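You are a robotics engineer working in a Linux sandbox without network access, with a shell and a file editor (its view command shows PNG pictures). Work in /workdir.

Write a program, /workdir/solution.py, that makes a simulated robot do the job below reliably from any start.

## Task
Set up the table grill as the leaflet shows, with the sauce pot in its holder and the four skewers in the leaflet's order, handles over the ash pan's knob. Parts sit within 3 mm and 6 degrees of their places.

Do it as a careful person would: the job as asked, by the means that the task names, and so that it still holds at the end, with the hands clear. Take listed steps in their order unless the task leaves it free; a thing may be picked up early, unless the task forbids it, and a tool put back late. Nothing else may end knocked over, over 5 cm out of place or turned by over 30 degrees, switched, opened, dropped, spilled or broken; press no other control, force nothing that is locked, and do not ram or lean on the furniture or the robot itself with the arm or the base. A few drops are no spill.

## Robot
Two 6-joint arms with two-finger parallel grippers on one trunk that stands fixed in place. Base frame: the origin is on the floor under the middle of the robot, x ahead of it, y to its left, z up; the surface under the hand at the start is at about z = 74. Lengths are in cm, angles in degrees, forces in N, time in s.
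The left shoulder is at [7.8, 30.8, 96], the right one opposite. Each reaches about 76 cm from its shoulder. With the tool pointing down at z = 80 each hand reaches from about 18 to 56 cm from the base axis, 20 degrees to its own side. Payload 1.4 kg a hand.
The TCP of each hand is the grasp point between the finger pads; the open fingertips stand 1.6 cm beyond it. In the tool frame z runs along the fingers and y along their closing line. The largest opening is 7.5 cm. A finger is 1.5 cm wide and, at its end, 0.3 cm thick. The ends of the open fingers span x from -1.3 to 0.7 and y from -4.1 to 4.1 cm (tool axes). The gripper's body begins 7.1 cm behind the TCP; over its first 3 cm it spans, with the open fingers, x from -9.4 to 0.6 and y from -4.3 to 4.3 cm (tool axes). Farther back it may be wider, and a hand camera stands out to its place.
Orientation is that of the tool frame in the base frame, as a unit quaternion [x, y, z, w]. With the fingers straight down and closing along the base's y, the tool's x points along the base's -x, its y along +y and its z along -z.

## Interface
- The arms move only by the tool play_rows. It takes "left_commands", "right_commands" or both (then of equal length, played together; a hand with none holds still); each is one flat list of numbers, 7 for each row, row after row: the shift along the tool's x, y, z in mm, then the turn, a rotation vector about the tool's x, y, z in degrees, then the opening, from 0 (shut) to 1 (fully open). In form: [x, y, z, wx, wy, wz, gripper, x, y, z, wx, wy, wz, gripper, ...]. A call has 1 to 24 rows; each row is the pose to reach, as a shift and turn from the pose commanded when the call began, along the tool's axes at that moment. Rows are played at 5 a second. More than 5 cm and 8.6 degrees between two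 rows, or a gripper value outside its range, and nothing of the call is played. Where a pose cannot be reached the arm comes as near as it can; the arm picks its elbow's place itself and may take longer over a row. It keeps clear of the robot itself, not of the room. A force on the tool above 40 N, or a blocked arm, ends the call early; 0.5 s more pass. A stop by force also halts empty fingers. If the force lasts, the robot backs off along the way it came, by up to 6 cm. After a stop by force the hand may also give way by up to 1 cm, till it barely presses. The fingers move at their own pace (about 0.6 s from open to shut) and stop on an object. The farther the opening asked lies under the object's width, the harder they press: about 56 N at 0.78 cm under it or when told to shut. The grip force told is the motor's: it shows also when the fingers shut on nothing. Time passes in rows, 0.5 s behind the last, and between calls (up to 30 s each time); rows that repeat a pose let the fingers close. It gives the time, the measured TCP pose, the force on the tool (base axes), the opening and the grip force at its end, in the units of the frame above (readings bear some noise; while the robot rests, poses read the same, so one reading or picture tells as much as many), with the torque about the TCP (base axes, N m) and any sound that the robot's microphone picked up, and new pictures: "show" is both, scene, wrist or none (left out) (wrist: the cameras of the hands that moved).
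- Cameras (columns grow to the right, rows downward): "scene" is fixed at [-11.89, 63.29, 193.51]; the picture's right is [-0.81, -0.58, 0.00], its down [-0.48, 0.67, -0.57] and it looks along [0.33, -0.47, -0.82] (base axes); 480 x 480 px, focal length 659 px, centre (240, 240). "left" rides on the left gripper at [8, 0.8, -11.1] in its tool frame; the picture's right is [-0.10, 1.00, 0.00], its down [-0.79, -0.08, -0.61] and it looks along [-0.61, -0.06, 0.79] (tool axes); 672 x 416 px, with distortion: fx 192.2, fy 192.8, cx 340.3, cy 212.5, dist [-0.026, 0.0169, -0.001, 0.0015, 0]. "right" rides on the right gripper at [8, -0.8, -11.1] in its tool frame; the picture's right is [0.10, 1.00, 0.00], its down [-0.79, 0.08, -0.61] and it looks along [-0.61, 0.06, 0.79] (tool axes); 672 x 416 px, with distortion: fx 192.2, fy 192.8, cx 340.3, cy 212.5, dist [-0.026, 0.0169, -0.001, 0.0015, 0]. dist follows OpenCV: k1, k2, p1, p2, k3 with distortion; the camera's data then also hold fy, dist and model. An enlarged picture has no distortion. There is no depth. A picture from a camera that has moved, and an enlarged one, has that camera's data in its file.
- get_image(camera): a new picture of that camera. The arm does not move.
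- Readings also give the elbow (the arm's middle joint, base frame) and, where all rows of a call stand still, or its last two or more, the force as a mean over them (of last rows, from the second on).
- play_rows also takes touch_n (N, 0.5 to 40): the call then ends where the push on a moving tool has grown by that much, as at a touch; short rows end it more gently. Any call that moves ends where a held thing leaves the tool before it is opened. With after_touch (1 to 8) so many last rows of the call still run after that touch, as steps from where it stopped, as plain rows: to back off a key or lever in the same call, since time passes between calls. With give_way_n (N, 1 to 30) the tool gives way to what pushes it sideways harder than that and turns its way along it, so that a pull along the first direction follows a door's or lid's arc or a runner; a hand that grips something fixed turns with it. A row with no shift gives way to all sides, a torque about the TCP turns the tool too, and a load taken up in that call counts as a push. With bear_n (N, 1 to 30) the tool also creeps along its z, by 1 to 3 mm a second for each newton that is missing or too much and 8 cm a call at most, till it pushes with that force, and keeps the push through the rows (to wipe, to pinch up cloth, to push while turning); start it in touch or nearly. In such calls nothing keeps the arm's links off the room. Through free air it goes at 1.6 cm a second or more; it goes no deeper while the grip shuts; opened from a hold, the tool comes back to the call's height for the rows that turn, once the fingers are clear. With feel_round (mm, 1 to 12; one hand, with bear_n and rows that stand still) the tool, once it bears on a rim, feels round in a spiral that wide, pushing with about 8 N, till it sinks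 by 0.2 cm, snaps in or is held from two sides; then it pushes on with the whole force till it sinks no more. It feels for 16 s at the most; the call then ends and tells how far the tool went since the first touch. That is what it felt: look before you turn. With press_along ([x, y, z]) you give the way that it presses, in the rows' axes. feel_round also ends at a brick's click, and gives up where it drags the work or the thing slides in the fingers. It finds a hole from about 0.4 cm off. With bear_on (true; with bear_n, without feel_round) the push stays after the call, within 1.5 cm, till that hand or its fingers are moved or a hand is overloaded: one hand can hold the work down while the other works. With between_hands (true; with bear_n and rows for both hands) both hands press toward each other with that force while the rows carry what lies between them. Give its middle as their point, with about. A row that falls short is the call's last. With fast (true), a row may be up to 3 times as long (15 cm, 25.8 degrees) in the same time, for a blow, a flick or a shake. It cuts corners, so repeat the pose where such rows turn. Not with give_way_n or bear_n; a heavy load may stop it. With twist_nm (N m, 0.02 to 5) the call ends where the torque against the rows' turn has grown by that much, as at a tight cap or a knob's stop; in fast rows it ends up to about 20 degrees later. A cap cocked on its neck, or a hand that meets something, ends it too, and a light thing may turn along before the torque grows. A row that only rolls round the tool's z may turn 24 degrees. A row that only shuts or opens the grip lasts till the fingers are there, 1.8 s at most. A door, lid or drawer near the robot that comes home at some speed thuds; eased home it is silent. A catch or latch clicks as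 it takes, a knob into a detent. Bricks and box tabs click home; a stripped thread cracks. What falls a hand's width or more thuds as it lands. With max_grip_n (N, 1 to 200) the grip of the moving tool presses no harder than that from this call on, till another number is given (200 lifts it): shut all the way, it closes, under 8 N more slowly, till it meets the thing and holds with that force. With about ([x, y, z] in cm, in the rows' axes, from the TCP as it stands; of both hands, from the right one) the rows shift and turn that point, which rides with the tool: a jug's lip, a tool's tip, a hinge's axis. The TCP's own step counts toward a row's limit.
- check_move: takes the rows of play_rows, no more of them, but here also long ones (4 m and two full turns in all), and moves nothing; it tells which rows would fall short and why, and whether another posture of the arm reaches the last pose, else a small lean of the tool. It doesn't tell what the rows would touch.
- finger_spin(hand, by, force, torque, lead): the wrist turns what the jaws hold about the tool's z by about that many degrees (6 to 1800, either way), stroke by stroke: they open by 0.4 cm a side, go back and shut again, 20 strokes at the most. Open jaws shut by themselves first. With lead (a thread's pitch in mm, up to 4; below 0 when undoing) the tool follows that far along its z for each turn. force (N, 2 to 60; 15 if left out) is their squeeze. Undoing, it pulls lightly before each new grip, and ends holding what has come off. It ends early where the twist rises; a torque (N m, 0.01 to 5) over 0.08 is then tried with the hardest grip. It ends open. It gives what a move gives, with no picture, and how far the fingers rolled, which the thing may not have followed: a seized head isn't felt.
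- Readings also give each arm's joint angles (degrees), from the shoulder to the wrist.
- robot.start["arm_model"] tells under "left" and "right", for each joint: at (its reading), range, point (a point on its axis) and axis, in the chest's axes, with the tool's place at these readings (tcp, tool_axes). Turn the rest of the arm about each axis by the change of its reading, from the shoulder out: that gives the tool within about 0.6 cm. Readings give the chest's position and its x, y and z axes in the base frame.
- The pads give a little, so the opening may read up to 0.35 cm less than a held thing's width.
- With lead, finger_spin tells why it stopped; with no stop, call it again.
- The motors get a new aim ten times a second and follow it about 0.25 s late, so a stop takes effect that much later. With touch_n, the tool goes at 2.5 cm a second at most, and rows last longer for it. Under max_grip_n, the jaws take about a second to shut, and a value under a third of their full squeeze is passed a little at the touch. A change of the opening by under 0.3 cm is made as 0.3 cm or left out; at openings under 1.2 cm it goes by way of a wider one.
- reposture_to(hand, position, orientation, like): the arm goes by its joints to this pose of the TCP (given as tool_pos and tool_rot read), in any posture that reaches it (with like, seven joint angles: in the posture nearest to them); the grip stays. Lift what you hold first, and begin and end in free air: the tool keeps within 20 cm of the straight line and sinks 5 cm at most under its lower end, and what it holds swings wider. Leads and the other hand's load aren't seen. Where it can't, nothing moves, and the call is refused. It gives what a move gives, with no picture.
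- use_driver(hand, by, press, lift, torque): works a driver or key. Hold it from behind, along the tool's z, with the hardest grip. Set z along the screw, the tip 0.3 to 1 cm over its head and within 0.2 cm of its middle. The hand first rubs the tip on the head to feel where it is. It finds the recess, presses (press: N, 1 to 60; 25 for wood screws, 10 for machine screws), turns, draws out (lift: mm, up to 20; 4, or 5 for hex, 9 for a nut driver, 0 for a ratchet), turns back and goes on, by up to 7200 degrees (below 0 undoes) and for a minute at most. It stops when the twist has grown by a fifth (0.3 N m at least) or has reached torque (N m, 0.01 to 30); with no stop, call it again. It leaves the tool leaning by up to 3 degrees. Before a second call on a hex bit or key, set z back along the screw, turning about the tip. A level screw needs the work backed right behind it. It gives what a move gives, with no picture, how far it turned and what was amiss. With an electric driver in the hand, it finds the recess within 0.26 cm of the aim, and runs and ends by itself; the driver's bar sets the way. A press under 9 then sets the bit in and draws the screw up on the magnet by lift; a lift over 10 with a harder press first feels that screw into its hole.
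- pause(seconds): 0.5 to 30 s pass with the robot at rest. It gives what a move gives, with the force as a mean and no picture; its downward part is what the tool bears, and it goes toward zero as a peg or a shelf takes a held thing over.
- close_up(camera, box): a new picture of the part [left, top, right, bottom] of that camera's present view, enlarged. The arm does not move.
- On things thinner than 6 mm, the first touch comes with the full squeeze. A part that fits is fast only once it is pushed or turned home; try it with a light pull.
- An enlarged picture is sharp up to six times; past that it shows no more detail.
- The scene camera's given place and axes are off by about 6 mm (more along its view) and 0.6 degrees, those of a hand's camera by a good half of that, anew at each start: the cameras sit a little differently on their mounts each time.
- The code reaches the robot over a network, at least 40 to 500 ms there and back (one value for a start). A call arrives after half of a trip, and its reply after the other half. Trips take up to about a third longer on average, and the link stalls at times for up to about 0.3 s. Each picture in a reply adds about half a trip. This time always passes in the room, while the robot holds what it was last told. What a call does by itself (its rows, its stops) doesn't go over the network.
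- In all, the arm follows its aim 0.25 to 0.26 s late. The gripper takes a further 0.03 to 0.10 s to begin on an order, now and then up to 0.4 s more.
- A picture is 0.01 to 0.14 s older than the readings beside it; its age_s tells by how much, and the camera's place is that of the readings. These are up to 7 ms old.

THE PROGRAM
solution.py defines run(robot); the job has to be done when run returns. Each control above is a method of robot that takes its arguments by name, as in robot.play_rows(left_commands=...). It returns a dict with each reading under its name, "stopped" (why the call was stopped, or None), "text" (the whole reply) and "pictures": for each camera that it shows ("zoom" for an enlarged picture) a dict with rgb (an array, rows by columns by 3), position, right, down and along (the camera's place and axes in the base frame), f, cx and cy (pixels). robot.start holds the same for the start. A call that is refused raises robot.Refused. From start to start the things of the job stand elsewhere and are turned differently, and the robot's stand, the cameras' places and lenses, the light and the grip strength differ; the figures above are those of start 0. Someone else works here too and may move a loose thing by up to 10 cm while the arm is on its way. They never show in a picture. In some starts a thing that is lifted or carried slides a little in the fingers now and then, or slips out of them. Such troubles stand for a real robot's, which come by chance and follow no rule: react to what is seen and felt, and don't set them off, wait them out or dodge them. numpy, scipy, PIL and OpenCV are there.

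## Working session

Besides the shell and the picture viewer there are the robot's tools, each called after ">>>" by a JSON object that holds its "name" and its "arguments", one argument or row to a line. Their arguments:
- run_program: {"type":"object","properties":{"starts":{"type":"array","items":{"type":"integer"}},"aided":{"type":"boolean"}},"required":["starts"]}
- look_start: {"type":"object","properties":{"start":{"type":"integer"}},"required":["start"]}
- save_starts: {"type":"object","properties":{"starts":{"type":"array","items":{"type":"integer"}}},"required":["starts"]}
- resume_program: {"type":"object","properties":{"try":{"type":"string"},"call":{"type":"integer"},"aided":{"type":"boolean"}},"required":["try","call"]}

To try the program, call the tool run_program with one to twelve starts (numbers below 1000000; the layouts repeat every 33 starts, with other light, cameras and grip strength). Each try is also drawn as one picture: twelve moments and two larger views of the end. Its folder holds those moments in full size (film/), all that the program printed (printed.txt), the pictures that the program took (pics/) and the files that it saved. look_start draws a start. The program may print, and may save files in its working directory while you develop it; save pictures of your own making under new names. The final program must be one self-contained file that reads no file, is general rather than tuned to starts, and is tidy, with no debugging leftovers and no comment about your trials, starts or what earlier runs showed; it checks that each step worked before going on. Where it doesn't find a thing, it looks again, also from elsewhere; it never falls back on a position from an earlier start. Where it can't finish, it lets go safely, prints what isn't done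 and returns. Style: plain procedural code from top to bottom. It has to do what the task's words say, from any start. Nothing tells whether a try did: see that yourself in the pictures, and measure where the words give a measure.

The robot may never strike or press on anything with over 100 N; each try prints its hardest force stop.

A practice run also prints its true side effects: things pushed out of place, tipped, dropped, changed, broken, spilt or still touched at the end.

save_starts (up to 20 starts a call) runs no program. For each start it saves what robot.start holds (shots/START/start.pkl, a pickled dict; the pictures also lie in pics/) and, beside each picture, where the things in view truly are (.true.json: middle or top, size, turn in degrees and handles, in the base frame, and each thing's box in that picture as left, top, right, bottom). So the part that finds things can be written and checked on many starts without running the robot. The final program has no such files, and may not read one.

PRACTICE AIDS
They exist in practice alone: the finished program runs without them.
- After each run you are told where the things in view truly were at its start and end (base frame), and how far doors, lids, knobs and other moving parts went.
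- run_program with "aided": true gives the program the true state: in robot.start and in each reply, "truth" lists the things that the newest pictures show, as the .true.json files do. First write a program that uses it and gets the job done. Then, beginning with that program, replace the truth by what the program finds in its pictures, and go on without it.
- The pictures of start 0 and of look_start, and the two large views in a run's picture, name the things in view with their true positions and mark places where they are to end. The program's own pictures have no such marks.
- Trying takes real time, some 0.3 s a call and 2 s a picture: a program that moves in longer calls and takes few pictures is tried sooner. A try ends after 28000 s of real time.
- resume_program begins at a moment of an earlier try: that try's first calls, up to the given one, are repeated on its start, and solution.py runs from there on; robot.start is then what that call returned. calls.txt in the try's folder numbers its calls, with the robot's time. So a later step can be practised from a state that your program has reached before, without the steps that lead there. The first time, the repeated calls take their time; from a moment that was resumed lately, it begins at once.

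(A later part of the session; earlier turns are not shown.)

```bash
cd /workdir; cat src/c_things.py src/e_arm.py
```

```text
# ---------------------------------------------------------------- the things of the job, each in its own frame

def grill_shape():
    """Origin on the table under the box; x toward the pot's holder, the slot for the ash pan on the -y side."""
    parts = [("red", box(-11, 11, -6.5, 6.5, 1.04, 1.4)), ("red", box(-11, 11, 6.13, 6.5, 1.4, 9.2)),
             ("red", box(-7.75, 7.75, -6.5, -6.13, 3.88, 9.2)),
             ("black", rod(16, 0, 2.8, 4.6, 5.72, sides=28)), ("black", box(11, 13.4, -0.97, 0.97, 4.2, 5.0))]
    rings = [rod(16, 0, 2.45, 4.6, 5.72, sides=28)]
    for s in (-1, 1):
        parts += [("red", box(s * 10.63, s * 11, -6.13, 6.13, 1.4, 9.2)), ("red", box(s * 7.75, s * 11, -6.5, -6.13, 1.4, 9.2)),
                  ("black", box(s * 7.75, s * 10.63, -6.13, 6.13, 1.4, 4.58))]
        parts += [("black", rod(s * 11.8, y, 0.9, 6.62, 9.17, sides=16)) for y in (-5, 5)]
        rings += [rod(s * 11.8, y, 0.46, 6.62, 9.17, sides=12) for y in (-5, 5)]
    return make_shape(parts, rings)


def pan_shape():
    """Origin at the foot of the front plate's back; the tray runs along +y, the knob along -y."""
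    rim = [(-7.55, 0), (7.55, 0), (7.55, 11.3), (6.65, 12.2), (-6.65, 12.2), (-7.55, 11.3)]
    parts = [("steel", box(-8.4, 8.4, -0.3, 0, 0, 2.8)), ("steel", prism(rim, 0, 0.35)),
             ("brown", box(-1.28, 1.28, -3.1, -0.3, 0.5, 2.3))]
    return make_shape(parts + [("steel", wall(rim[i - 1], rim[i], 0.26, 0.35, 1.78)) for i in range(6)])


def grate_shape():
    parts = [("black", box(-9.65, 9.65, -0.37, 0.37, 0, 0.42)), ("black", box(-1.9, 1.9, -0.36, 0.36, 0.42, 3.2))]
    for s in (-1, 1):
        parts += [("black", box(-10.2, 10.2, s * 5.05, s * 5.8, 0, 0.42)), ("black", box(s * 9.65, s * 10.2, -5.05, 5.05, 0, 0.42))]
    parts += [("black", box(x - 0.28, x + 0.28, -5.05, 5.05, 0, 0.42)) for x in 1.805 * np.arange(-4.5, 5)]
    return make_shape(parts, step=0.6)


def notched_plate(half, foot, top, y):
    """The solids of an upright plate with four notches for skewers."""
    floor = top - 1.45
    solids = [prism([(-half, foot), (half, foot), (half, floor), (-half, floor)], y - 0.15, y + 0.15, 1)]
    for k in range(5):
        a, b = (k - 2.5) * 4.8, (k - 1.5) * 4.8
        outline = [(a + 0.5, floor), (a + 0.5, top - 0.77), (a + 1.09, top)] if k else [(-half, floor), (-half, top)]
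        outline += [(b - 1.09, top), (b - 0.5, top - 0.77), (b - 0.5, floor)] if k < 4 else [(half, top), (half, floor)]
        solids.append(prism(outline, y - 0.15, y + 0.15, 1))
    return [("mirror", solid) for solid in solids]


def rail_shape():
    """Origin midway between the lower ends of its two pins."""
    return make_shape(notched_plate(11.8, 2.82, 5.98, 0) + [("mirror", solid) for x in (-11.8, 11.8) for solid in
                      (rod(x, 0, 0.38, 0.4, 6, sides=12), rod(x, 0, 0.38, 0.4, 0, scale=0.5, sides=12))])


def stand_shape():
    holes = [rod(x, y, 0.52, 0, 2, sides=12) for x in (-11.8, 11.8) for y in (-2.2, 2.2)]
    return make_shape([("brown", box(-13.5, 13.5, -3.4, 3.4, 0, 2))], holes)


def rest_shape():
    return make_shape([("brown", box(-11.38, 11.38, -6, 6, 0, 1.25))]
                      + notched_plate(11.38, 1.25, 4.57, -5) + notched_plate(11.38, 1.25, 4.57, 5))


def pot_shape():
    return make_shape([("blue", rod(0, 0, 2.1, 0, 4.35, scale=2.47 / 2.1, sides=32))])


def skewer_shape(food):
    """Origin in the middle of the food; the blade lies flat and points along +y."""
    parts = [("handle", rod(0, 0, 0.79, -14.5, -7.53, 1, sides=16)), ("mirror", box(-0.33, 0.33, -7.53, 7.6, -0.1, 0.1))]
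    if food == "maize":
        parts.append(("yellow", rod(0, 0, 1.5, -3.92, 3.92, 1, sides=16)))
    if food == "cheese":
        parts.append(("cream", box(-1.27, 1.27, -3.88, 3.88, -0.95, 0.95)))
    if food == "pepper":
        parts += [("green", box(-1.16, 1.16, y - 0.7, y + 0.7, -1.16, 1.16)) for y in 2.07 * np.arange(-1.5, 2)]
    if food == "sausage":
        for y in (-1.96, 1.96):
            parts += [("red", rod(0, 0, 1.34, y - 1, y + 1, 1, sides=16))]
            parts += [("red", rod(0, 0, 1.34, y + s, y + s * 1.96, 1, 0.6, sides=16)) for s in (-1, 1)]
    return make_shape(parts)


BOARD = shift(0, -9.65, 0) @ spin(0, -28)


def leaflet_shape():
    """Origin under the middle of its easel; the board faces -y, and BOARD is the frame of its printed face."""
    shape = make_shape([("paper", carry(BOARD, box(-21, 21, 0, 0.3, 0, 29.7)))], step=0.8)
    shape["bulk"] = [box(-21, 21, 2.33 * k - 9.65, 9.65, 0, 4.4 * k + 4.4) for k in range(6)]
    return shape


FOODS = ("sausage", "maize", "pepper", "cheese")
RAILS = ("first rail", "second rail")
SHAPES = {"grill": grill_shape(), "ash pan": pan_shape(), "grate": grate_shape(), "rail stand": stand_shape(),
          "skewer rest": rest_shape(), "pot": pot_shape(), "leaflet": leaflet_shape(), **{name: rail_shape() for name in RAILS},
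          **{food: skewer_shape(food) for food in FOODS}}




def finger_solids(opening, grow=0.0):
    """The two fingers in the tool's frame; each cut gives z, the front's x, the back's x and the thickness."""
    cuts = [(1.55 + grow, 0.52, -0.65, 0.25), (0.6, 0.52, -1.56, 0.45), (-1, 0.62, -2.65, 0.6), (-2.5, 0.79, -3.57, 0.98),
            (-4, 0.94, -4.59, 1.45), (-5.5, 1.1, -7.1, 1.9), (-6.9, 1.1, -10, 2.7)]
    inner, solids = opening / 2 - grow, []
    for s in (-1, 1):
        rings = [[(front + grow, s * inner, z), (back - grow, s * inner, z), (back - grow, s * (inner + 0.2 + 2 * grow), z),
                  (front + grow, s * (inner + thick + 2 * grow), z)] for z, front, back, thick in cuts]
        solids += [np.array(rings[i:i + 2]) for i in range(len(cuts) - 1)]
    return solids


def hand_solids(opening, grow=0.0):
    return finger_solids(opening, grow) + [box(-9.6, 1.0, -4.5, 4.5, -9.3, -6.9), rod(-4.4, 0, 3.2, -27, -9.3, sides=8)]


CAMERA_SOLIDS = [box(7.7, 9.9, -2, 2, -13.2, -11), box(-1.5, 7.7, -1.2, 1.2, -13.2, -11.6)]
FINGERTIPS = make_shape([("black", solid) for k, solid in enumerate(finger_solids(7.5)) if k % 6 < 4], step=0.2)
# ---------------------------------------------------------------- the arm's kinematics

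LOW = np.array([-90.0, -60, 20, -88, 2, -118])
HIGH = np.array([110.0, 118, 175, 88, 178, 118])
DOWN = spin(1, 180)


def arm_frames(hand, q):
    """The frames of the six joints and of the tool, for joint angles q."""
    s = SIDE[hand]
    steps = [shift(6, 30 * s, 96) @ spin(2, -s * q[0]), shift(2, 0, 0) @ spin(1, q[1]), shift(0, 0, 26.4) @ spin(1, q[2] - 90),
             shift(24.5, 0, 6) @ spin(1, q[3] - 90), shift(0, 0, -7.4) @ spin(0, s * (q[4] - 90)), spin(2, s * q[5]),
             shift(-4.4, 0, -16.63) @ DOWN]
    frames = [steps[0]]
    for step in steps[1:]:
        frames.append(frames[-1] @ step)
    return frames


def joints_for(hand, T):
    """Joint angles for one or many tool poses; the elbow comes out straight where the arm is too short."""
    s, fore = SIDE[hand], np.hypot(24.5, 6)
    R = T[..., :3, :3] @ DOWN[:3, :3]
    wrist = T[..., :3, 3] + R @ [4.4, 0, 16.63] - [6, 30 * s, 96]
    heading = np.arctan2(wrist[..., 1], wrist[..., 0])
    c, n = np.cos(heading)[..., None], np.sin(heading)[..., None]
    ahead, aside = c * R[..., 0, :] + n * R[..., 1, :], c * R[..., 1, :] - n * R[..., 0, :]
    pitch = np.arctan2(ahead[..., 2], R[..., 2, 2])
    x, z = np.hypot(wrist[..., 0], wrist[..., 1]) - 2 + 7.4 * np.sin(pitch), wrist[..., 2] + 7.4 * np.cos(pitch)
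    bend = (x * x + z * z - 26.4 ** 2 - fore ** 2) / (2 * 26.4 * fore)
    bend = np.arccos(np.clip(bend, -1, 0.997))
    shoulder = np.arctan2(x, z) - np.arctan2(fore * np.sin(bend), 26.4 + fore * np.cos(bend))
    elbow = bend + np.arctan2(6, 24.5)
    return np.degrees(np.stack([-s * heading, shoulder, elbow, pitch - shoulder - elbow + np.pi,
                                np.pi / 2 + s * np.arcsin(np.clip(-aside[..., 2], -1, 1)),
                                s * np.arctan2(aside[..., 0], aside[..., 1])], -1))


def joint_room(q):
    """Degrees left to the nearest joint limit; those of an elbow that is nearly straight count less."""
    return np.minimum((q - LOW) * [1, 1, 0.45, 1, 1, 1], HIGH - q).min(-1)


def tool_at(hand, q):
    return arm_frames(hand, q)[-1]


def aimed(hand, p, tilt=0.0, roll=0.0):
    """The tool at p, leaning away from its shoulder by tilt and rolled about its fingers."""
    heading = np.degrees(np.arctan2(p[1] - 30 * SIDE[hand], p[0] - 6))
    return shift(*p) @ spin(2, heading) @ spin(1, -tilt) @ spin(2, roll) @ DOWN


# The tool truly lies off its readings. job.error[hand] holds what explains that: six joint offsets, a turn of the tool
# and a shift of the base; job.doubt[hand] is their covariance.

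ERROR_AT_FIRST = np.array([1.0] * 6 + [2.5] * 3 + [0.3] * 3)
ERROR_PER_MOVE = np.array([0.15] * 6 + [0.15] * 3 + [0.12] * 3)


def read_pose(reply, hand):
    return pose(Rotation.from_quat(reply[hand + "_tool_rot"]).as_matrix(), reply[hand + "_tool_pos"])


def read_joints(reply, hand):
    return np.delete(np.array(reply[hand + "_joint angles"], float), 2)


def corrected(hand, error, q, read):
    return shift(*error[9:]) @ tool_at(hand, q + error[:6]) @ inv(tool_at(hand, q)) @ read @ from_six([0, 0, 0, *error[6:9]])


def tool_pose(job, hand):
    return corrected(hand, job.error[hand], read_joints(job.reply, hand), read_pose(job.reply, hand))


def joints_to(job, hand, T):
    """The joint readings at which the tool truly has these poses."""
    error = job.error[hand]
    return joints_for(hand, shift(*-error[9:]) @ T @ inv(from_six([0, 0, 0, *error[6:9]]))) - error[:6]


def learn_error(job, view):
    hand, q = view["hand"], view["joints"]
    moved = np.abs(q - job.last_seen_at.get(hand, q)).max()
    P = job.doubt[hand] + np.diag(ERROR_PER_MOVE ** 2) * (0.3 + min(moved / 20, 3))
    for _ in range(2):
        now = corrected(hand, job.error[hand], q, view["read"])
        J = np.array([to_six(inv(now) @ corrected(hand, job.error[hand] + 0.01 * d, q, view["read"])) / 0.01 for d in np.eye(12)]).T
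        gain = P @ J.T @ np.linalg.inv(J @ P @ J.T + np.eye(6) * 0.02 ** 2)
        job.error[hand] = job.error[hand] + gain @ to_six(inv(now) @ view["tool"])
    job.doubt[hand], job.last_seen_at[hand] = P - gain @ J @ P, q
```

```bash
cd /workdir; cat src/d_fit.py
```

```text
# ---------------------------------------------------------------- fitting shapes to the edges in pictures

def given_pose(shot):
    u, _, v = np.linalg.svd(np.c_[shot["right"], shot["down"], shot["along"]])
    return pose(u @ v, shot["position"])


def prepare(shot, mount):
    """A picture without distortion, with its lens, its camera's pose on the tool and a pyramid for edge search."""
    rgb, f, cx, cy = shot["rgb"], shot["f"], shot["cx"] - 0.5, shot["cy"] - 0.5
    if "dist" in shot:
        lens = np.array([[f, 0, cx], [0, shot["fy"], cy], [0, 0, 1]])
        rgb = cv2.undistort(rgb, lens, np.array(shot["dist"]), None, np.array([[f, 0, cx], [0, f, cy], [0, 0, 1]]))
    tone = rgb.astype(np.float32)
    return {"rgb": rgb, "f": f, "centre": np.array([cx, cy]), "mount": mount, "size": np.array(rgb.shape[1::-1]),
            "tones": [cv2.GaussianBlur(tone, (0, 0), s) for s in (0.8, 1.6, 3.2)]}


def project(picture, seen):
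    """Pixels of points given in the camera's axes."""
    return picture["f"] * seen[..., :2] / np.maximum(seen[..., 2:], 0.5) + picture["centre"]


def in_frame(picture, seen, border=3):
    pixels = project(picture, seen)
    return (seen[..., 2] > 1.5) & np.all((pixels > border) & (pixels < picture["size"] - 1 - border), -1)


def sample(image, pixels):
    grid = pixels.reshape(-1, pixels.shape[-2], 2).astype(np.float32)
    parts = [cv2.remap(image, grid[i:i + 30000], None, cv2.INTER_LINEAR, borderMode=cv2.BORDER_REPLICATE)
             for i in range(0, len(grid), 30000)]
    return np.concatenate(parts).reshape(pixels.shape[:-1] + image.shape[2:])


def hidden(eye, points, blockers, slack=0.08):
    """Which points are hidden from the eye by one of the (shape, pose) pairs."""
    result = np.zeros(len(points), bool)
    rays = points - eye
    lengths = np.linalg.norm(rays, axis=1)
    for shape, T in blockers:
        middle = carry(T, shape["middle"]) - eye
        reach = np.clip(rays @ middle / lengths ** 2, 0, 1)
        near = np.flatnonzero(~result & (np.linalg.norm(rays * reach[:, None] - middle, axis=1) < shape["radius"]))
        if len(near):
            planes = shape["planes"].astype(np.float32)
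            start = planes[:, :3] @ carry(inv(T), eye).astype(np.float32) + planes[:, 3] + 0.01
            rate = (rays[near] @ T[:3, :3]).astype(np.float32) @ planes[:, :3].T
            rate[np.abs(rate) < 1e-6] = 1e-6
            t = -start / rate
            enter = np.maximum.reduceat(np.where(rate < 0, t, 0), shape["starts"], 1)
            leave = np.minimum.reduceat(np.where(rate > 0, t, 1), shape["starts"], 1)
            result[near] = np.any(enter < np.minimum(leave, 1 - slack / lengths[near, None]), 1)
    return result


def edges_in_view(picture, camera, shape, T, blockers):
    """Indices of the shape's edge points that the picture should show."""
    eye = carry(inv(T), camera[:3, 3])
    rays = unit(eye - shape["points"])
    a, b = np.sum(rays * shape["n1"], 1), np.sum(rays * shape["n2"], 1)
    shown = (a * b < 0) | (shape["sharp"] & (a > 0) & (b > 0))
    shown &= np.abs(np.sum(rays * shape["runs"], 1)) < 0.985
    index = np.flatnonzero(shown & in_frame(picture, carry(inv(camera) @ T, shape["points"])))
    return index[~hidden(camera[:3, 3], carry(T, shape["points"][index]), [(shape, T)] + list(blockers))]


def edge_lines(picture, V, shape, index):
    """Pixel, direction and length in the picture of each edge point; V is the shape's pose in the camera."""
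    seen = carry(V, shape["points"][index])
    pixels = project(picture, seen)
    runs = (project(picture, seen + 0.01 * shape["runs"][index] @ V[:3, :3].T) - pixels) * 100
    return seen, pixels, unit(runs), np.linalg.norm(runs, axis=1) * shape["lengths"][index]


def edge_strength(image, pixels, runs, offsets, stride):
    """The step in colour across each pixel's run at these offsets, and the brightness there."""
    across = runs[:, ::-1] * [1, -1]
    steps = np.r_[offsets[0] - stride, offsets, offsets[-1] + stride]
    line = pixels[:, None] + across[:, None] * steps[:, None]
    a, b, c = (sample(image, line + runs[:, None] * k * stride) for k in (-1.5, 0, 1.5))
    mean = (a + b + c) / 3
    strength = np.linalg.norm(mean[:, 2:] - mean[:, :-2], axis=2)
    strength = np.maximum(strength - 0.7 * np.linalg.norm(c - a, axis=2)[:, 1:-1], 0)
    return strength, mean[:, 1:-1].mean(2) + 25


def find_edges(picture, pixels, runs, spread):
    """For each pixel the offset across its run to the likeliest edge, and how much that edge counts."""
    level = 0 if spread < 3.5 else 1 if spread < 9 else 2
    stride = 2.0 ** level
    offsets = np.arange(-np.ceil(2.5 * spread / stride) - 1, np.ceil(2.5 * spread / stride) + 2) * stride
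    g, light = edge_strength(picture["tones"][level], pixels, runs, offsets, stride)
    before, here, after = g[:, :-2], g[:, 1:-1], g[:, 2:]
    exact = offsets[1:-1] + stride * np.clip(0.5 * (after - before) / np.maximum(2 * here - before - after, 1e-6), -1, 1)
    worth = (here >= before) * (here > after) * here ** 2 / (here ** 2 + (0.1 * light[:, 1:-1]) ** 2)
    worth *= np.exp(-0.5 * (exact / spread) ** 2)
    best = worth.argmax(1)
    rows = np.arange(len(best))
    return exact[rows, best], worth[rows, best]


def fit(poses, ties, sightings, spreads, cover=()):
    """Move the named poses so that the shapes' edges meet the pictures' edges.

    ties: (a, b, pose of b in a, its six uncertainties); a is None for the base frame.
    sightings: (picture, name of the tool that took it, name of a thing, its shape).
    cover: (shape, name) pairs that may hide edges. spreads: how far to search in each round, in cm at the thing.
    Returns the poses, and for each thing the share of its edges that are matched and their length in pixels.
    """
    poses, names = dict(poses), list(poses)
    slot = {name: slice(6 * i, 6 * i + 6) for i, name in enumerate(names)}
    shown = {}
    for turn, spread in enumerate(spreads):
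        H, g = np.eye(6 * len(names)) * 1e-6, np.zeros(6 * len(names))
        matched = {}
        for a, b, T, sigma in ties:
            now = poses[b] if a is None else inv(poses[a]) @ poses[b]
            J = np.zeros((6, len(g)))
            J[:, slot[b]] = np.eye(6)
            if a is not None:
                back = inv(now)
                J[:3, slot[a]] = -np.c_[back[:3, :3], np.radians(np.cross(back[:3, 3], back[:3, :3].T).T)]
                J[3:, slot[a]] = -np.c_[np.zeros((3, 3)), back[:3, :3]]
            J /= np.array(sigma)[:, None]
            H += J.T @ J
            g += J.T @ (to_six(inv(now) @ T) / sigma)
        for k, (picture, eye, name, shape) in enumerate(sightings):
            camera = poses[eye] @ picture["mount"]
            if turn % 4 == 0:
                blockers = [(s, poses[n]) for s, n in cover if s is not shape or n != name]
                shown[k] = edges_in_view(picture, camera, shape, poses[name], blockers)
            if len(shown[k]) < 5:
                continue
            V = inv(camera) @ poses[name]
            seen, pixels, runs, lengths = edge_lines(picture, V, shape, shown[k])
            scale = picture["f"] / np.maximum(seen[:, 2], 2.0)
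            reach = float(np.clip(spread * np.median(scale), 1.0, 24.0))
            offset, worth = find_edges(picture, pixels, runs, reach)
            across = runs[:, ::-1] * [1, -1]
            pull = np.c_[across, -np.sum(across * seen[:, :2], 1) / np.maximum(seen[:, 2], 2.0)] * scale[:, None]
            own, back = pull @ V[:3, :3], -pull @ picture["mount"][:3, :3].T
            J = np.c_[own, np.radians(np.cross(shape["points"][shown[k]], own)),
                      back, np.radians(np.cross(carry(picture["mount"], seen), back))]
            weight = worth * np.minimum(lengths, 8) / 25 / (0.3 + 0.25 * reach) ** 2
            both = np.r_[slot[name], slot[eye]]
            H[np.ix_(both, both)] += J.T @ (J * weight[:, None])
            g[both] += J.T @ (weight * offset)
            matched[name] = matched.get(name, 0) + np.array([worth @ lengths, lengths.sum()])
        step = np.linalg.solve(H, g)
        for name in names:
            poses[name] = poses[name] @ from_six(step[slot[name]])
    return poses, {name: (m[0] / m[1], m[1]) for name, m in matched.items()}


def edge_maps(picture, level):
    """For eight directions of an edge, how much of such an edge lies at or near each pixel."""
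    if ("maps", level) not in picture:
        tone, stride = picture["tones"][level], 2 ** level
        gx, gy = (cv2.Sobel(tone, cv2.CV_32F, a, b)[::stride, ::stride] * stride / 4 for a, b in ((1, 0), (0, 1)))
        light = tone[::stride, ::stride].mean(2) + 25
        maps = []
        for angle in np.arange(8) * np.pi / 8:
            c, s = np.float32(np.cos(angle)), np.float32(np.sin(angle))
            g = np.maximum(np.linalg.norm(gy * c - gx * s, axis=2) - np.linalg.norm(gx * c + gy * s, axis=2), 0) / light
            g = g ** 2 / (g ** 2 + 0.15 ** 2)
            maps.append(g - 0.5 * cv2.GaussianBlur(g, (0, 0), 4))
        picture["maps", level] = np.pad(maps, ((0, 0), (1, 1), (1, 1)))
    return picture["maps", level]


def edge_scores(picture, level, seen, runs):
    """The edge maps' values under points in the camera's axes, which run in the given directions."""
    maps = edge_maps(picture, level)
    pixels = project(picture, seen)
    along = runs[..., :2] * seen[..., 2:] - seen[..., :2] * runs[..., 2:]
    bins = np.rint(np.arctan2(along[..., 1], along[..., 0]) * 8 / np.pi).astype(int) % 8
    cells = np.clip(np.rint(pixels / 2 ** level + 1), 0, np.array(maps.shape[:0:-1]) - 1).astype(int)
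    return maps[bins, cells[..., 1], cells[..., 0]]


# Mean and spread of brightness, red over green and green over blue (logarithms), against the table's wood.
COLOURS = {"red": (-0.9, 0.65, -0.05, 0.55, 0.22, 0.12), "steel": (0.0, -0.19, -0.21, 0.45, 0.07, 0.08),
           "brown": (-0.85, 0.14, -0.08, 0.4, 0.07, 0.07), "black": (-1.0, -0.06, -0.13, 0.35, 0.07, 0.08),
           "blue": (-1.0, -0.5, -0.6, 0.4, 0.25, 0.17), "handle": (-0.38, 0.32, 0.06, 0.3, 0.08, 0.08),
           "yellow": (-0.05, 0.05, 0.7, 0.4, 0.12, 0.28), "cream": (0.25, -0.13, -0.12, 0.3, 0.07, 0.08),
           "green": (-0.8, -0.48, 0.38, 0.55, 0.18, 0.22), "paper": (0.05, -0.09, -0.16, 0.3, 0.06, 0.06),
           "wood": (-0.15, 0.0, 0.0, 0.35, 0.045, 0.055)}


def tints(rgb):
    return np.log(rgb + 8) @ np.array([[1 / 3, 1, 0], [1 / 3, -1, 1], [1 / 3, 0, -1]], np.float32)


def likeness(tint, colour):
    model = np.array(COLOURS[colour], np.float32)
    return np.exp(-0.5 * np.sum(((tint - model[:3]) / model[3:]) ** 2, -1))


def colour_maps(picture, wood):
    """For each colour, how surely each pixel has it, at half the picture's size and with a blank border."""
    if "colours" not in picture:
        tint = tints(picture["tones"][0][::2, ::2]) - wood
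        like = np.array([likeness(tint, colour) for colour in COLOURS])
        sure = like / (like + like[-1] + 0.03)
        sure[-1] = like[-1] / (like[-1] + 0.1)
        picture["colours"] = np.pad(sure, ((0, 0), (1, 1), (1, 1)))
    return picture["colours"]


def colour_scores(picture, maps, seen, colours):
    cells = np.clip(project(picture, seen) / 2 + 1.5, 0, np.array(maps.shape[:0:-1]) - 1).astype(int)
    return maps[colours, cells[..., 1], cells[..., 0]]
```

```bash
cd /workdir; cat src/f_see.py
```

```text
# ---------------------------------------------------------------- what is known of the things, and how views improve it
#
# job.on[name] is what carries a thing: None for the table, another thing or a hand; job.place[name] is its pose on that.
# A view holds the pictures that a hand took from one pose, with the pose that the tool is thought to have had.

def where(job, name):
    carrier = job.on[name]
    if carrier is None:
        return job.place[name]
    return (tool_pose(job, carrier) if carrier in SIDE else where(job, carrier)) @ job.place[name]


def put(job, name, carrier, place):
    job.on[name], job.place[name] = carrier, place


def with_load(job, name):
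    """A thing and all that it carries."""
    return [name] + [n for other in job.on if job.on[other] == name for n in with_load(job, other)]


def blockers_of(job, view, leave=()):
    return [(view["cover"], view["tool"])] + [(SHAPES[n], where(job, n)) for n in job.place if n not in leave]


def slack_of(job, name):
    """How far a thing may lie from where it is thought to be: along, then about, its own axes."""
    if job.on[name] in SIDE:
        return (0.4, 0.4, 0.4, 4, 4, 4)
    if name in FOODS:
        return (0.3, 0.5, 0.1, 1, 3, 2) if job.on[name] else (0.5, 0.5, 0.2, 2, 5, 3)
    if name in RAILS or job.on[name]:
        return (0.2, 0.2, 0.1, 1.5, 0.5, 1)
    return (0.5, 0.5, 0.02, 0.05, 0.05, 0.05 if name == "pot" else 2)


def match(job, views, names, spreads, start=None, slack=None):
    """Fit the views' tools and the named things to the pictures; start and slack give other first guesses and ties."""
    poses = {name: where(job, name) for name in job.place}
    poses.update({k: view["tool"] for k, view in enumerate(views)})
    hands = {view["hand"]: k for k, view in enumerate(views)}
    ties = [(None, k, view["guess"], view["slack"]) for k, view in enumerate(views)]
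    for name, carrier in job.on.items():
        sigma = (slack or {}).get(name, slack_of(job, name))
        if carrier in SIDE and carrier not in hands:
            ties.append((None, name, poses[name], sigma))
        else:
            ties.append((hands.get(carrier, carrier), name, job.place[name], sigma))
    sightings = [(picture, k, name, SHAPES[name]) for k, view in enumerate(views) for picture in view["pictures"] for name in names]
    cover = [(view["cover"], k) for k, view in enumerate(views)] + [(SHAPES[name], name) for name in job.place]
    return fit({**poses, **(start or {})}, ties, sightings, spreads, cover)


def adopt(job, views, poses, names):
    hands = {view["hand"]: k for k, view in enumerate(views)}
    for k, view in enumerate(views):
        view["tool"] = poses[k]
    for name in names:
        carrier = hands.get(job.on[name], job.on[name])
        if carrier not in SIDE:
            job.place[name] = poses[name] if carrier is None else inv(poses[carrier]) @ poses[name]


def specks_of(name, count, halo=0):
    """Points spread through the coloured parts of a thing, others on the wood around it, and their colours' numbers."""
    rng, shape = np.random.default_rng(0), SHAPES[name]
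    parts = [(list(COLOURS).index(colour), solid.reshape(-1, 3)) for colour, solid in shape["parts"] if colour in COLOURS]
    parts = parts or [(list(COLOURS).index("brown"), solid.reshape(-1, 3)) for _, solid in shape["parts"]]
    areas = np.array([np.prod(np.sort(np.ptp(corners, axis=0))[1:]) for _, corners in parts])
    chosen = [parts[k] for k in np.searchsorted(np.cumsum(areas), (np.arange(count) + 0.5) / count * areas.sum())]
    points = [rng.dirichlet(np.full(len(corners), 1.5 / len(corners))) @ corners for _, corners in chosen]
    for angle in np.arange(halo) * 2 * np.pi / max(halo, 1):
        way = np.array([np.cos(angle), np.sin(angle), 0])
        points.append(shape["middle"] * [1, 1, 0] + way / np.abs(way / (np.ptp(shape["corners"], axis=0) / 2 + 3)).max())
    return np.array(points), np.array([colour for colour, _ in chosen] + [len(COLOURS) - 1] * halo)


def colour_share(job, views, name, T):
    """How much of the thing's visible surface has the right colour, for the worst of its main colours."""
    if name in RAILS:
        return 0.5
    points, colours = specks_of(name, 150)
    points, total, count = carry(T, points), np.zeros(len(COLOURS)), np.full(len(COLOURS), 2.0)
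    for view in views:
        camera = view["tool"] @ view["pictures"][0]["mount"]
        clear = ~hidden(camera[:3, 3], points, blockers_of(job, view, [name]))
        seen = carry(inv(camera), points)
        for picture in view["pictures"]:
            shown = clear & in_frame(picture, seen)
            scores = colour_scores(picture, colour_maps(picture, job.wood[view["hand"]]), seen[shown], colours[shown])
            total += np.bincount(colours[shown], scores, len(COLOURS))
            count += np.bincount(colours[shown], None, len(COLOURS))
    return (total / count)[np.bincount(colours, None, len(COLOURS)) > 36].min()


def in_camera(camera, poses, points, directions=False):
    V = (inv(camera) @ poses).astype(np.float32)
    return points.astype(np.float32) @ V[:, :3, :3].transpose(0, 2, 1) + (0 if directions else V[:, None, :3, 3])


def flats(xs, ys, yaws, z=TABLE):
    """All poses with these places and turns."""
    x, y, yaw = (a.ravel() for a in np.meshgrid(xs, ys, np.radians(yaws), indexing="ij"))
    T = np.tile(shift(0, 0, z), (len(x), 1, 1))
    T[:, 0, 0], T[:, 0, 1], T[:, 1, 0], T[:, 1, 1], T[:, 0, 3], T[:, 1, 3] = np.cos(yaw), -np.sin(yaw), np.sin(yaw), np.cos(yaw), x, y
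    return T


def best_apart(poses, scores, count, distance, angle):
    """The numbers of the best poses, leaving out those that are close to a better one."""
    chosen, scores = [], scores.copy()
    for _ in range(min(count, len(poses))):
        chosen.append(scores.argmax())
        T = poses[chosen[-1]]
        alike = np.einsum("nij,ij->n", poses[:, :3, :3], T[:3, :3]) > 1 + 2 * np.cos(np.radians(angle))
        scores[alike & (np.linalg.norm(poses[:, :3, 3] - T[:3, 3], axis=1) < distance)] = -np.inf
    return chosen


def colour_votes(job, views, name, poses, count, halo=0):
    """For each pose of a thing, how well the pictures' colours agree where nothing known is in the way."""
    points, colours = specks_of(name, count, halo)
    votes = np.zeros(len(poses))
    for view in views:
        for picture in view["pictures"]:
            camera = view["tool"] @ picture["mount"]
            maps = colour_maps(picture, job.wood[view["hand"]])
            if ("open", name) not in picture:
                u, v = np.meshgrid(np.linspace(0, picture["size"][0], 84), np.linspace(0, picture["size"][1], 52))
                rays = np.c_[(np.c_[u.ravel(), v.ravel()] - picture["centre"]) / picture["f"], np.ones(u.size)] @ camera[:3, :3].T
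                far = (camera[2, 3] - TABLE - 5) / np.maximum(-rays[:, 2], 0.2)
                shut = hidden(camera[:3, 3], camera[:3, 3] + rays * far[:, None], blockers_of(job, view, with_load(job, name)))
                picture["open", name] = np.pad(cv2.resize(1 - shut.reshape(u.shape).astype(np.float32), np.array(maps.shape[:0:-1]) - 2), 1)
            maps = (maps - 0.2) * picture["open", name]
            for i in range(0, len(poses), 20000):
                votes[i:i + 20000] += colour_scores(picture, maps, in_camera(camera, poses[i:i + 20000], points), colours).mean(1)
    return votes


def edge_votes(job, views, name, poses, level):
    """For poses of a thing that lie close together, how well its edges meet those of the pictures."""
    shape, votes = SHAPES[name], np.zeros(len(poses))
    for view in views:
        camera = view["tool"] @ view["pictures"][0]["mount"]
        blockers = blockers_of(job, view, [name])
        shown = [edges_in_view(picture, camera, shape, poses[len(poses) // 2], blockers) for picture in view["pictures"]]
        stride = 1 + sum(map(len, shown)) // 150
        for picture, index in zip(view["pictures"], shown):
            index = index[::stride]
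            seen, runs = in_camera(camera, poses, shape["points"][index]), in_camera(camera, poses, shape["runs"][index], True)
            votes += (edge_scores(picture, level, seen, runs) - 0.08) @ shape["lengths"][index] * stride / shape["outline"]
    return votes


def nudged(T, reach, turn, count=7):
    """Poses round T that are shifted along the table and turned about the upright."""
    steps = np.linspace(-1, 1, count)
    return shift(*T[:3, 3]) @ flats(steps * reach, steps * reach, steps * turn, 0) @ pose(T[:3, :3])


def candidates(job, views, name, seeds, depths=(0,)):
    """The likeliest poses of a thing near the seeds; depths are shifts along the line of sight to try as well."""
    for other in set(job.place) - set(with_load(job, name)) - job.lost:
        local = carry(inv(where(job, other)), (seeds @ np.r_[SHAPES[name]["middle"], 1])[:, :3]) - SHAPES[other]["middle"]
        seeds = seeds[np.any(np.abs(local[:, :2]) > np.ptp(SHAPES[other]["corners"], axis=0)[:2] / 2 - 1, 1)]
    votes = colour_votes(job, views, name, seeds, 16, 8)
    seeds = seeds[np.argsort(-votes)[:4000]]
    eye = (views[0]["tool"] @ views[0]["pictures"][0]["mount"])[:3, 3]
    found = []
    for seed in seeds[best_apart(seeds, colour_votes(job, views, name, seeds, 100, 40), 12, 3.0, 25)]:
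        tried = []
        for depth in depths:
            T = shift(*unit(seed[:3, 3] - eye) * depth) @ seed
            for reach, turn, level in ((2.4, 12, 2), (0.8, 4, 1)):
                poses = nudged(T, reach, turn)
                votes = 2 * edge_votes(job, views, name, poses, level) + colour_votes(job, views, name, poses, 60)
                T = poses[votes.argmax()]
            tried.append((votes.max(), T, pose(T[:3, :3], [*T[:2, 3], seed[2, 3]])))
        found.append(max(tried, key=lambda trial: trial[0]))
    votes, poses, resting = map(np.array, zip(*found))
    return [(poses[k], resting[k]) for k in best_apart(poses, votes, 3, 1.0, 8)]


def locate(job, views, name, guesses, carrier=None):
    """The guess that fits best, as its mark and the fitted poses; None if the pictures bear out none of them.

    Each guess is a pose that the pictures suggest and the nearest pose in which the thing could rest.
    """
    best, known = None, (dict(job.on), dict(job.place))
    for T, resting in guesses:
        put(job, name, carrier, resting if carrier is None else inv(where(job, carrier)) @ resting)
        start = {n: T @ inv(resting) @ where(job, n) for n in with_load(job, name)}
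        poses, shares = match(job, views, [name], (0.8, 0.8, 0.6, 0.5, 0.4, 0.3, 0.2, 0.2), start)
        share, length = shares.get(name, (0, 0))
        colour = colour_share(job, [{**view, "tool": poses[k]} for k, view in enumerate(views)], name, poses[name])
        TRACE('  locate', name, 'share %.2f colour %.2f length %d' % (share, colour, length), poses[name][:3, 3], '%.0f' % yaw_of(poses[name]))
        if share > 0.45 and colour > 0.3 and length > 100 and (best is None or share + 0.5 * colour > best[0]):
            best = share + 0.5 * colour, poses
    job.on, job.place = known
    return best


def steadied(views):
    return [{**view, "guess": view["tool"], "slack": (0.2, 0.2, 0.2, 0.5, 0.5, 0.5)} for view in views]


def table_seeds(name, near=None):
    """Poses in which a thing may stand or lie on the table, anywhere or near a known place."""
    xs, ys = np.arange(20, 90, 1.5), np.arange(-84, 66, 1.5)
    if near is not None:
        xs, ys = xs[np.abs(xs - near[0, 3]) < 16], ys[np.abs(ys - near[1, 3]) < 16]
    if name == "leaflet":
        return flats(np.arange(54, 100, 2.0), np.arange(-70, 40, 2.0), np.arange(-135, -44, 9))
    yaws = [0] if name == "pot" else np.arange(0, 180 if name in ("grate", "rail stand", "skewer rest") else 360, 15)
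    return flats(xs, ys, yaws, TABLE + (1.4 if name in FOODS else 0))


def anchor(job, views):
    """Correct the hands' first views by the grill; it tells how each camera stands to the table and to the other one."""
    found = []
    for view in views:
        guesses = candidates(job, [view], "grill", table_seeds("grill"), (-6, -3, 0, 3, 6))
        guesses += [(T @ spin(2, 180), resting @ spin(2, 180)) for T, resting in guesses[:1]]
        found.append((locate(job, [view], "grill", guesses) or (0, None), view))
    (_, best), _ = max(found, key=lambda pair: pair[0][0])
    good = []
    for (mark, poses), view in found:
        if mark > 0.8:
            same = min((best["grill"] @ spin(2, a) for a in (0, 180)), key=lambda T: gap(T, poses["grill"])[1])
            if np.all(np.array(gap(same, poses["grill"])) < (12, 15)):
                put(job, "grill", None, best["grill"])
                view["tool"] = same @ inv(poses["grill"]) @ poses[0]
                good.append(view)
    return good


def improve(job, views, spreads=(0.5, 0.4, 0.3, 0.2)):
    names = [name for name in job.place if name not in job.lost]
    adopt(job, views, match(job, views, names, spreads)[0], names)


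SLOTS = (-7.2, -2.4, 2.4, 7.2)


def enter(job, views, name, near=None):
    """Search the views for a thing, in its rack first if it has one, and enter it among the known things."""
    rack, found = "rail stand" if name in RAILS else "skewer rest" if name in FOODS else None, None
    if rack in job.place:
        seats = [shift(0, y, 0.4) for y in (-2.2, 2.2)] if name in RAILS else [spin(2, a) @ shift(x, 0, 3.3) for x in SLOTS for a in (0, 180)]
        taken = [job.place[n][:3, 3] for n in job.on if job.on[n] == rack and n != name]
        seats = where(job, rack) @ np.array([T for T in seats if all(np.linalg.norm(T[:3, 3] - p) > 2 for p in taken)])
        seats = seats[np.argsort(-colour_votes(job, views, name, seats, 100))[:2]]
        found = locate(job, steadied(views), name, zip(seats, seats), rack)
    if found is None and name not in RAILS:
        rack, found = None, locate(job, steadied(views), name, candidates(job, views, name, table_seeds(name, near)))
    if found is not None:
        put(job, name, rack, found[1][name] if rack is None else inv(found[1][rack]) @ found[1][name])
        job.lost.discard(name)
        improve(job, views)
    return found is not None


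def learn_wood(job, view):
    """The table's colour as this hand's camera shows it."""
    points, found = flats(np.arange(34, 64, 1.0), np.arange(-60, 20, 1.0), [0])[:, :3, 3], []
    for picture in view["pictures"]:
        seen = carry(inv(view["tool"] @ picture["mount"]), points)
        pixels = project(picture, seen[in_frame(picture, seen)])
        found += list(tints(sample(picture["tones"][0], pixels[None]))[0]) if len(pixels) else []
    found = np.array(found)
    middle = np.median(found, 0)
    for width in (2.0, 1.5, 1.0, 1.0):
        middle = np.median(found[np.all(np.abs(found - middle) < width * np.array([0.3, 0.05, 0.05]), 1)], 0)
    job.wood[view["hand"]] = middle
```

```bash
cd /workdir; cat src/g_plan.py
```

```text
# ---------------------------------------------------------------- the relief of the table, and grasps

CELL, CORNER, CELLS = 0.4, np.array([0.0, -104.0]), (280, 470)


def relief(placed, margin=0.0):
    """The height of these (name, pose) pairs over each cell of the table, widened by a margin."""
    heights = np.full(CELLS, TABLE, np.float32)
    solids = [carry(T, solid.reshape(-1, 3)) for name, T in placed for solid in SHAPES[name]["bulk"]]
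    for corners in sorted(solids, key=lambda corners: corners[:, 2].max()):
        outline = cv2.convexHull(np.rint((corners[:, :2] - CORNER)[:, ::-1] / CELL * 16).astype(np.int32))
        cv2.fillConvexPoly(heights, outline, float(corners[:, 2].max()), shift=4)
    size = 2 * int(round(margin / CELL)) + 1
    return cv2.dilate(heights, cv2.getStructuringElement(cv2.MORPH_ELLIPSE, (size, size)))


def under(grid, points):
    cells = np.clip((points[..., :2] - CORNER.astype(np.float32)) / CELL + 0.5, 0, np.array(CELLS, np.float32) - 1).astype(int)
    return grid[cells[..., 0], cells[..., 1]]


def spread_out(poses, points):
    """The points as each of many poses carries them."""
    return in_camera(np.eye(4), poses, points)


def standing(job, leave=()):
    """The (name, pose) pairs of all things that no hand holds."""
    gone = [n for name in job.on if name in leave or job.on[name] in SIDE for n in with_load(job, name)]
    return [(name, where(job, name)) for name in job.place if name not in gone]


def wire(solids, step):
    """Points along the edges of solids."""
    points = []
    for low, high in solids:
        for a, b in [*zip(low, high), *zip(low, np.roll(low, 1, 0)), *zip(high, np.roll(high, 1, 0))]:
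            points += list(np.linspace(a, b, int(np.linalg.norm(b - a) / step) + 2))
    points = np.array(points)
    return points[np.unique(np.rint(points / (0.6 * step)), axis=0, return_index=True)[1]]


BODY = wire(hand_solids(7.5)[-2:-1] + CAMERA_SOLIDS + [rod(-4.4, 0, 3.2, -14, -9.3, sides=8)], 2.0)
SKIN = {name: wire(shape["bulk"], 2.0) for name, shape in SHAPES.items()}


def finger_points(opening):
    solids = np.array(finger_solids(opening))
    return np.vstack([solids[[0, 6], 0].reshape(-1, 3), solids[:, 1].reshape(-1, 3), solids[[4, 5, 10, 11]].mean(1).reshape(-1, 3)])


def pinch(point, heading, tilt, lean=0.0):
    """A tool whose fingers close across the heading and lean toward it by tilt."""
    return shift(*point) @ spin(2, heading) @ spin(0, lean) @ spin(1, -tilt) @ DOWN


def grasps_for(name):
    """Each grasp is the tool's pose on the thing, the thing's width there, the opening before it, and a cost."""
    tilts = (-12, 0, 12, 24, 35, 44)
    if name == "ash pan":
        grasps = [(pinch((0, -1.55, 2.5), h, t), 3.1, 5.0, abs(t) / 25) for h in (0, 180) for t in tilts[:-1]]
    elif name == "grate":
        grasps = [(pinch((0, 0, 2.4), h, t), 0.72, 2.8, abs(t) / 35) for h in (0, 180) for t in tilts]
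        grasps += [(pinch((0, 0, 2.4), h, t), 3.8, 5.6, 0.8 + abs(t) / 35) for h in (-90, 90) for t in tilts]
    elif name in RAILS:
        grasps = [(pinch((x, 0, 5.0), h, t), 0.3, 2.2, abs(x) / 4 + abs(t) / 30) for x in (-4.8, 0, 4.8) for h in (0, 180) for t in tilts]
    elif name == "pot":
        grasps = [(pinch((0, 0, 3.4), h, t), 4.9, 6.8, t / 30) for h in range(0, 360, 30) for t in (0, 15, 30, 42)]
    elif name == "grill":
        spots = [((x, y, 7.9), h, abs(x) / 12) for x in (-6, 0, 6) for y in (-6.31, 6.31) for h in (0, 180)]
        spots += [((x, 0, 7.9), h, 1.0) for x in (-10.81, 10.81) for h in (-90, 90)]
        grasps = [(pinch(p, h, t), 0.37, 2.8, cost + t / 30) for p, h, cost in spots for t in (0, 18, 36)]
    else:
        grasps = [(pinch((0, y, 0.5), h, t, lean), 1.58, 3.1, (-9.4 - y) / 4 + abs(t) / 35 + abs(lean) / 25 + (h < 0) / 3)
                  for y in (-9.4, -12.4) for h in (-90, 90) for t in tilts for lean in (-20, 0, 20)]
    return [dict(zip(("pose", "width", "opening", "cost"), grasp)) for grasp in grasps]


GRASPS = {name: grasps_for(name) for name in ("grill", "ash pan", "grate", "pot", *RAILS, *FOODS)}


def reach_cost(job, hand, tools, rise=7.0):
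    """The cost of holding the tool in each of these poses and a little above it; infinite out of reach."""
    room = np.minimum(joint_room(joints_to(job, hand, tools)), joint_room(joints_to(job, hand, shift(0, 0, rise) @ tools)) + 2)
    return np.where(room > 5, (np.maximum(15 - room, 0) / 7) ** 2, np.inf)


def crowding(grids, tools, opening):
    """The cost of what stands close to the open hand in these poses; infinite where the hand would touch it."""
    fingers, body = spread_out(tools, finger_points(opening)), spread_out(tools, BODY)
    tight, wide = ((under(grids[k], fingers) > fingers[..., 2] + 0.15).any(1) | (under(grids[k + 1], body) > body[..., 2] - 0.6 - k).any(1)
                   for k in (0, 1))
    return np.where(tight, np.inf, wide * 1.5)


def surroundings(placed):
    return [relief(placed, margin) for margin in (0.0, 0.8, 1.6)]


def grasp_costs(job, name, poses, grids=None):
    """The cost of each hand's each grasp on a thing in each of these poses, among what the grids hold."""
    costs = np.zeros((2, len(GRASPS[name]), len(poses)))
    for k, grasp in enumerate(GRASPS[name]):
        tools = poses @ grasp["pose"]
        costs[:, k] = [reach_cost(job, hand, tools) + grasp["cost"] / 2 for hand in SIDE]
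        some = np.isfinite(costs[:, k]).any(0)
        if grids is not None and some.any():
            costs[:, k, some] += crowding(grids, tools[some], grasp["opening"])
    return costs


# ---------------------------------------------------------------- where the parts belong, and how they get there

RAIL_SEAT = 6.95
PAN_STOP, PAN_START = 3.4, 13.8


def seats_for(job, name):
    """The poses on the grill in which a part is in its place."""
    if name == "ash pan":
        return [shift(0, -6.5, 1.4)]
    if name == "grate":
        return [shift(0, 0, 4.58) @ spin(2, a) for a in (0, 180)]
    if name == "pot":
        return [shift(16, 0, 5.0) @ spin(2, a) for a in range(0, 360, 30)]
    if name in FOODS:
        return [shift(SLOTS[job.order.index(name)], 0, RAIL_SEAT + 4.63)]
    taken = [job.place[n][1, 3] for n in RAILS if n != name and job.on.get(n) == "grill"]
    return [shift(0, y, RAIL_SEAT) @ spin(2, a) for y in (-5, 5) if all(abs(y - other) > 5 for other in taken) for a in (0, 180)]


def seat_costs(job, name, grills, seat, grids=None):
    """The cost of each hand's each grasp for bringing a part to a seat, for each of these poses of the grill."""
    if name != "ash pan":
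        return grasp_costs(job, name, grills @ seat, grids)
    return np.maximum(*(grasp_costs(job, name, grills @ shift(0, -out, 0.3) @ seat, grids) for out in (PAN_STOP, PAN_START)))


def lifting_costs(job, name):
    return grasp_costs(job, name, where(job, name)[None], surroundings(standing(job, [name])))[..., 0]


def seating_costs(job, name, grill):
    """The costs for each hand, grasp and seat, with the grill in this pose."""
    load = with_load(job, "grill")
    grids = surroundings([(n, grill @ inv(where(job, "grill")) @ T if n in load else T) for n, T in standing(job, [name])])
    return np.concatenate([seat_costs(job, name, grill[None], seat, grids) for seat in seats_for(job, name)], 2)


def cheapest(costs):
    """The least cost, and the hand, the grasp's number and any further index that go with it."""
    side, *rest = np.unravel_index(costs.argmin(), costs.shape)
    return costs.min(), list(SIDE)[side], *rest


def filled(x0, x1, y0, y1, step=2.0):
    return flats(np.linspace(x0, x1, int((x1 - x0) / step) + 2), np.linspace(y0, y1, int((y1 - y0) / step) + 2), [0], 0)[:, :3, 3]


def footprint(name):
    low, high = SHAPES[name]["corners"].min(0), SHAPES[name]["corners"].max(0)
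    if name == "ash pan":
        return np.vstack([filled(-8, 8, -0.3, 12.2), filled(-1.3, 1.3, -3.1, 0)])
    return SKIN[name] if name == "pot" else filled(low[0], high[0], low[1], high[1])


def distances(taken):
    """For each cell the distance to the nearest cell that is taken."""
    return np.minimum(cv2.distanceTransform((~taken).astype(np.uint8), cv2.DIST_L2, 5) * CELL, 50)


def parking(job, name, seating, barred=None):
    """The best way to set a thing down elsewhere on the table, so that it can go to its seat from there."""
    x0, x1, y0, y1 = job.table
    here, others = where(job, name), standing(job, [name])
    spots = flats(np.arange(x0 + 2, min(x1, 66), 2.0), np.arange(y0, y1, 2.0), yaw_of(here) + np.arange(0, 360, 30),
                  TABLE + (1.4 if name in FOODS else 0))
    spots = spots[np.linalg.norm(spots[:, :2, 3] - here[:2, 3], axis=1) < 45]
    taken = relief(others) > TABLE + 0.1
    points = spread_out(spots, footprint(name))
    room = under(distances(taken if barred is None else taken | barred), points).min(1)
    inside = np.all((points[..., :2] > [x0, y0]) & (points[..., :2] < [x1, y1]), (1, 2))
    extra = np.maximum(3.5 - room, 0) / 2 + np.linalg.norm(spots[:, :2, 3] - here[:2, 3], axis=1) / 25
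    index = np.flatnonzero(inside & (room > 1.2))
    index = index[np.argsort(extra[index])[:1500]]
    if not len(index):
        return np.inf, None, None, None
    there = grasp_costs(job, name, spots[index], surroundings(others))
    onward = (there + seating.min(2)[..., None]).min((0, 1))
    cost, hand, grasp, spot = cheapest(lifting_costs(job, name)[..., None] + there + onward + extra[index])
    return cost, hand, GRASPS[name][grasp], spots[index[spot]]


# ---------------------------------------------------------------- where the grill has to stand, and its way there

PARTS = ("ash pan", "grate", *RAILS, "pot", *FOODS)
GRILL_LOW = np.vstack([filled(-11, 11, -6.5, 6.5), [(x, y, 0) for x in (-12.6, 12.6) for y in (-5.6, 5.6)]])
GRILL_HIGH = np.vstack([rod(16, 0, 2.8, 0, 0, sides=10)[0], [(13, 0, 0), (16, 0, 0)]])
LANE = np.vstack([filled(-8.5, 8.5, -21, -6.5), filled(-4, 4, -25, -21)])
SECOND_GRASP = 5.0


def working_costs(job, grills):
    """How hard the rest of the job is with the grill in each of these poses."""
    total, middle = np.zeros(len(grills)), flat(50, 0, 0)
    grids = surroundings([("grill", middle)])
    for name in PARTS:
        if job.on[name] == "grill":
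            continue
        live, lifting, costs = np.isfinite(total), lifting_costs(job, name)[..., None], []
        for seat in seats_for(job, name)[::3 if name == "pot" else 1]:
            held = middle @ (shift(0, -PAN_STOP, 0.3) if name == "ash pan" else np.eye(4)) @ seat
            tight = np.array([crowding(grids, (held @ grasp["pose"])[None], grasp["opening"]) for grasp in GRASPS[name]])
            seating = seat_costs(job, name, grills[live], seat) + tight
            again = np.inf if name in RAILS else SECOND_GRASP + 3 * (name in FOODS)
            costs.append(np.minimum((lifting + seating).min((0, 1)), 1.5 * seating.min((0, 1)) + again))
        costs = np.array(costs)
        total[live] += costs.reshape(-1, 2, live.sum()).min(1).mean(0) if name in RAILS else costs.min(0)
        if not np.isfinite(total).any():
            break
    return total


def grill_ways(job, loose):
    """The cheapest way for the grill for each choice of loose things to clear away, as (cost, those things, its poses)."""
    here, (x0, x1, _, _) = where(job, "grill"), job.table
    axes = [here[k, 3] + 2.0 * np.arange(min((low - here[k, 3]) // 2, 0), max((high - here[k, 3]) // 2, 0) + 1)
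            for k, low, high in ((0, 34, 60), (1, -36, 14))] + [yaw_of(here) + np.arange(0, 360, 10.0)]
    grills = flats(*axes)
    number = np.arange(len(grills)).reshape([len(axis) for axis in axes])
    start = number[np.abs(axes[0] - here[0, 3]).argmin(), np.abs(axes[1] - here[1, 3]).argmin(), 0]
    low, high, lane = (spread_out(grills, points) for points in (GRILL_LOW, GRILL_HIGH, LANE))
    rooms, lanes = {}, {}
    for name in ["fixed"] + loose:
        heights = relief(standing(job, loose + ["grill"]) if name == "fixed" else [(name, where(job, name))])
        clear = distances(heights > TABLE + 0.1)
        room = np.minimum(under(clear, low).min(1), under(distances(heights > TABLE + 3.5), high).min(1))
        if name == "fixed":
            room = np.minimum(room, np.minimum(low[..., 0].min(1) - x0 + 2.5, x1 + 6 - low[..., 0].max(1)))
        rooms[name] = np.where(room >= min(1.6, max(room[start] - 0.3, 0.1)), room, 0)
        lanes[name] = (under(clear, lane).min(1) > 1.2) | (name == "ash pan") | (job.on["ash pan"] == "grill")
    ends = np.zeros(number.shape, bool)
    ends[np.unravel_index(start, number.shape)[0] % 2::2, np.unravel_index(start, number.shape)[1] % 2::2, ::2] = True
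    ends = ends.ravel() & (rooms["fixed"] > 0) & lanes["fixed"]
    work = np.full(len(grills), np.inf)
    work[ends] = working_costs(job, grills[ends])
    steps = []
    for i, j, k in itertools.product((-1, 0, 1), repeat=3):
        a = number[max(-i, 0):len(axes[0]) - max(i, 0), max(-j, 0):len(axes[1]) - max(j, 0)]
        b = np.roll(number, (-i, -j, -k), (0, 1, 2))[max(-i, 0):len(axes[0]) - max(i, 0), max(-j, 0):len(axes[1]) - max(j, 0)]
        steps.append(np.c_[a.ravel(), b.ravel(), np.full(a.size, 0.2 * np.sqrt(i * i + j * j + k * k) + 1e-6)])
    steps = np.vstack(steps)
    a, b = steps[:, 0].astype(int), steps[:, 1].astype(int)
    ways = []
    for cleared in (c for count in range(len(loose) + 1) for c in itertools.combinations(loose, count)):
        kept = [name for name in rooms if name not in cleared]
        room = np.min([rooms[name] for name in kept], 0)
        tight, free = np.maximum(4 - room, 0), room[b] > 0
        graph = csr_matrix((steps[free, 2] * (1 + tight[b[free]]), (a[free], b[free])), (len(grills),) * 2)
        length, before = dijkstra(graph, indices=start, return_predecessors=True)
        cost = np.where(np.all([lanes[name] for name in kept], 0), work + length + (length > 0) * (5 + tight), np.inf)
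        way = [cost.argmin()]
        while np.isfinite(cost.min()) and way[-1] != start:
            way.append(before[way[-1]])
        ways.append((cost.min() + sum(2.5 if name == "pot" else 4 for name in cleared), cleared, grills[way[::-1]]))
    return sorted((way for way in ways if np.isfinite(way[0])), key=lambda way: way[0])


def swept(way):
    """The cells that the grill passes over on its way, with the lane that the ash pan needs at its end."""
    taken = np.zeros(CELLS, np.uint8)
    for points in [*spread_out(way, GRILL_LOW), *spread_out(way, GRILL_HIGH), carry(way[-1], LANE)]:
        cv2.fillConvexPoly(taken, cv2.convexHull(np.rint((points[:, :2] - CORNER)[:, ::-1] / CELL).astype(np.int32)), 1)
    return distances(taken > 0) < 1.2


def grill_plan(job):
    """The grill's way and the moves that clear it, each as (name, hand, grasp, spot); None if there is none."""
    loose = [name for name in PARTS if job.on[name] is None and name not in job.lost and np.isfinite(lifting_costs(job, name).min())]
    for _, cleared, way in grill_ways(job, loose):
        known, moves = dict(job.place), []
        for name in sorted(cleared, key=lambda name: SHAPES[name]["radius"]):
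            seating = np.concatenate([seat_costs(job, name, way[-1:], seat) for seat in seats_for(job, name)], 2)
            cost, hand, grasp, spot = parking(job, name, np.where(np.isfinite(seating), seating, 3 * SECOND_GRASP), swept(way))
            if not np.isfinite(cost):
                break
            moves.append((name, hand, grasp, spot))
            job.place[name] = spot
        job.place = known
        if len(moves) == len(cleared):
            return way, moves
    return None
```

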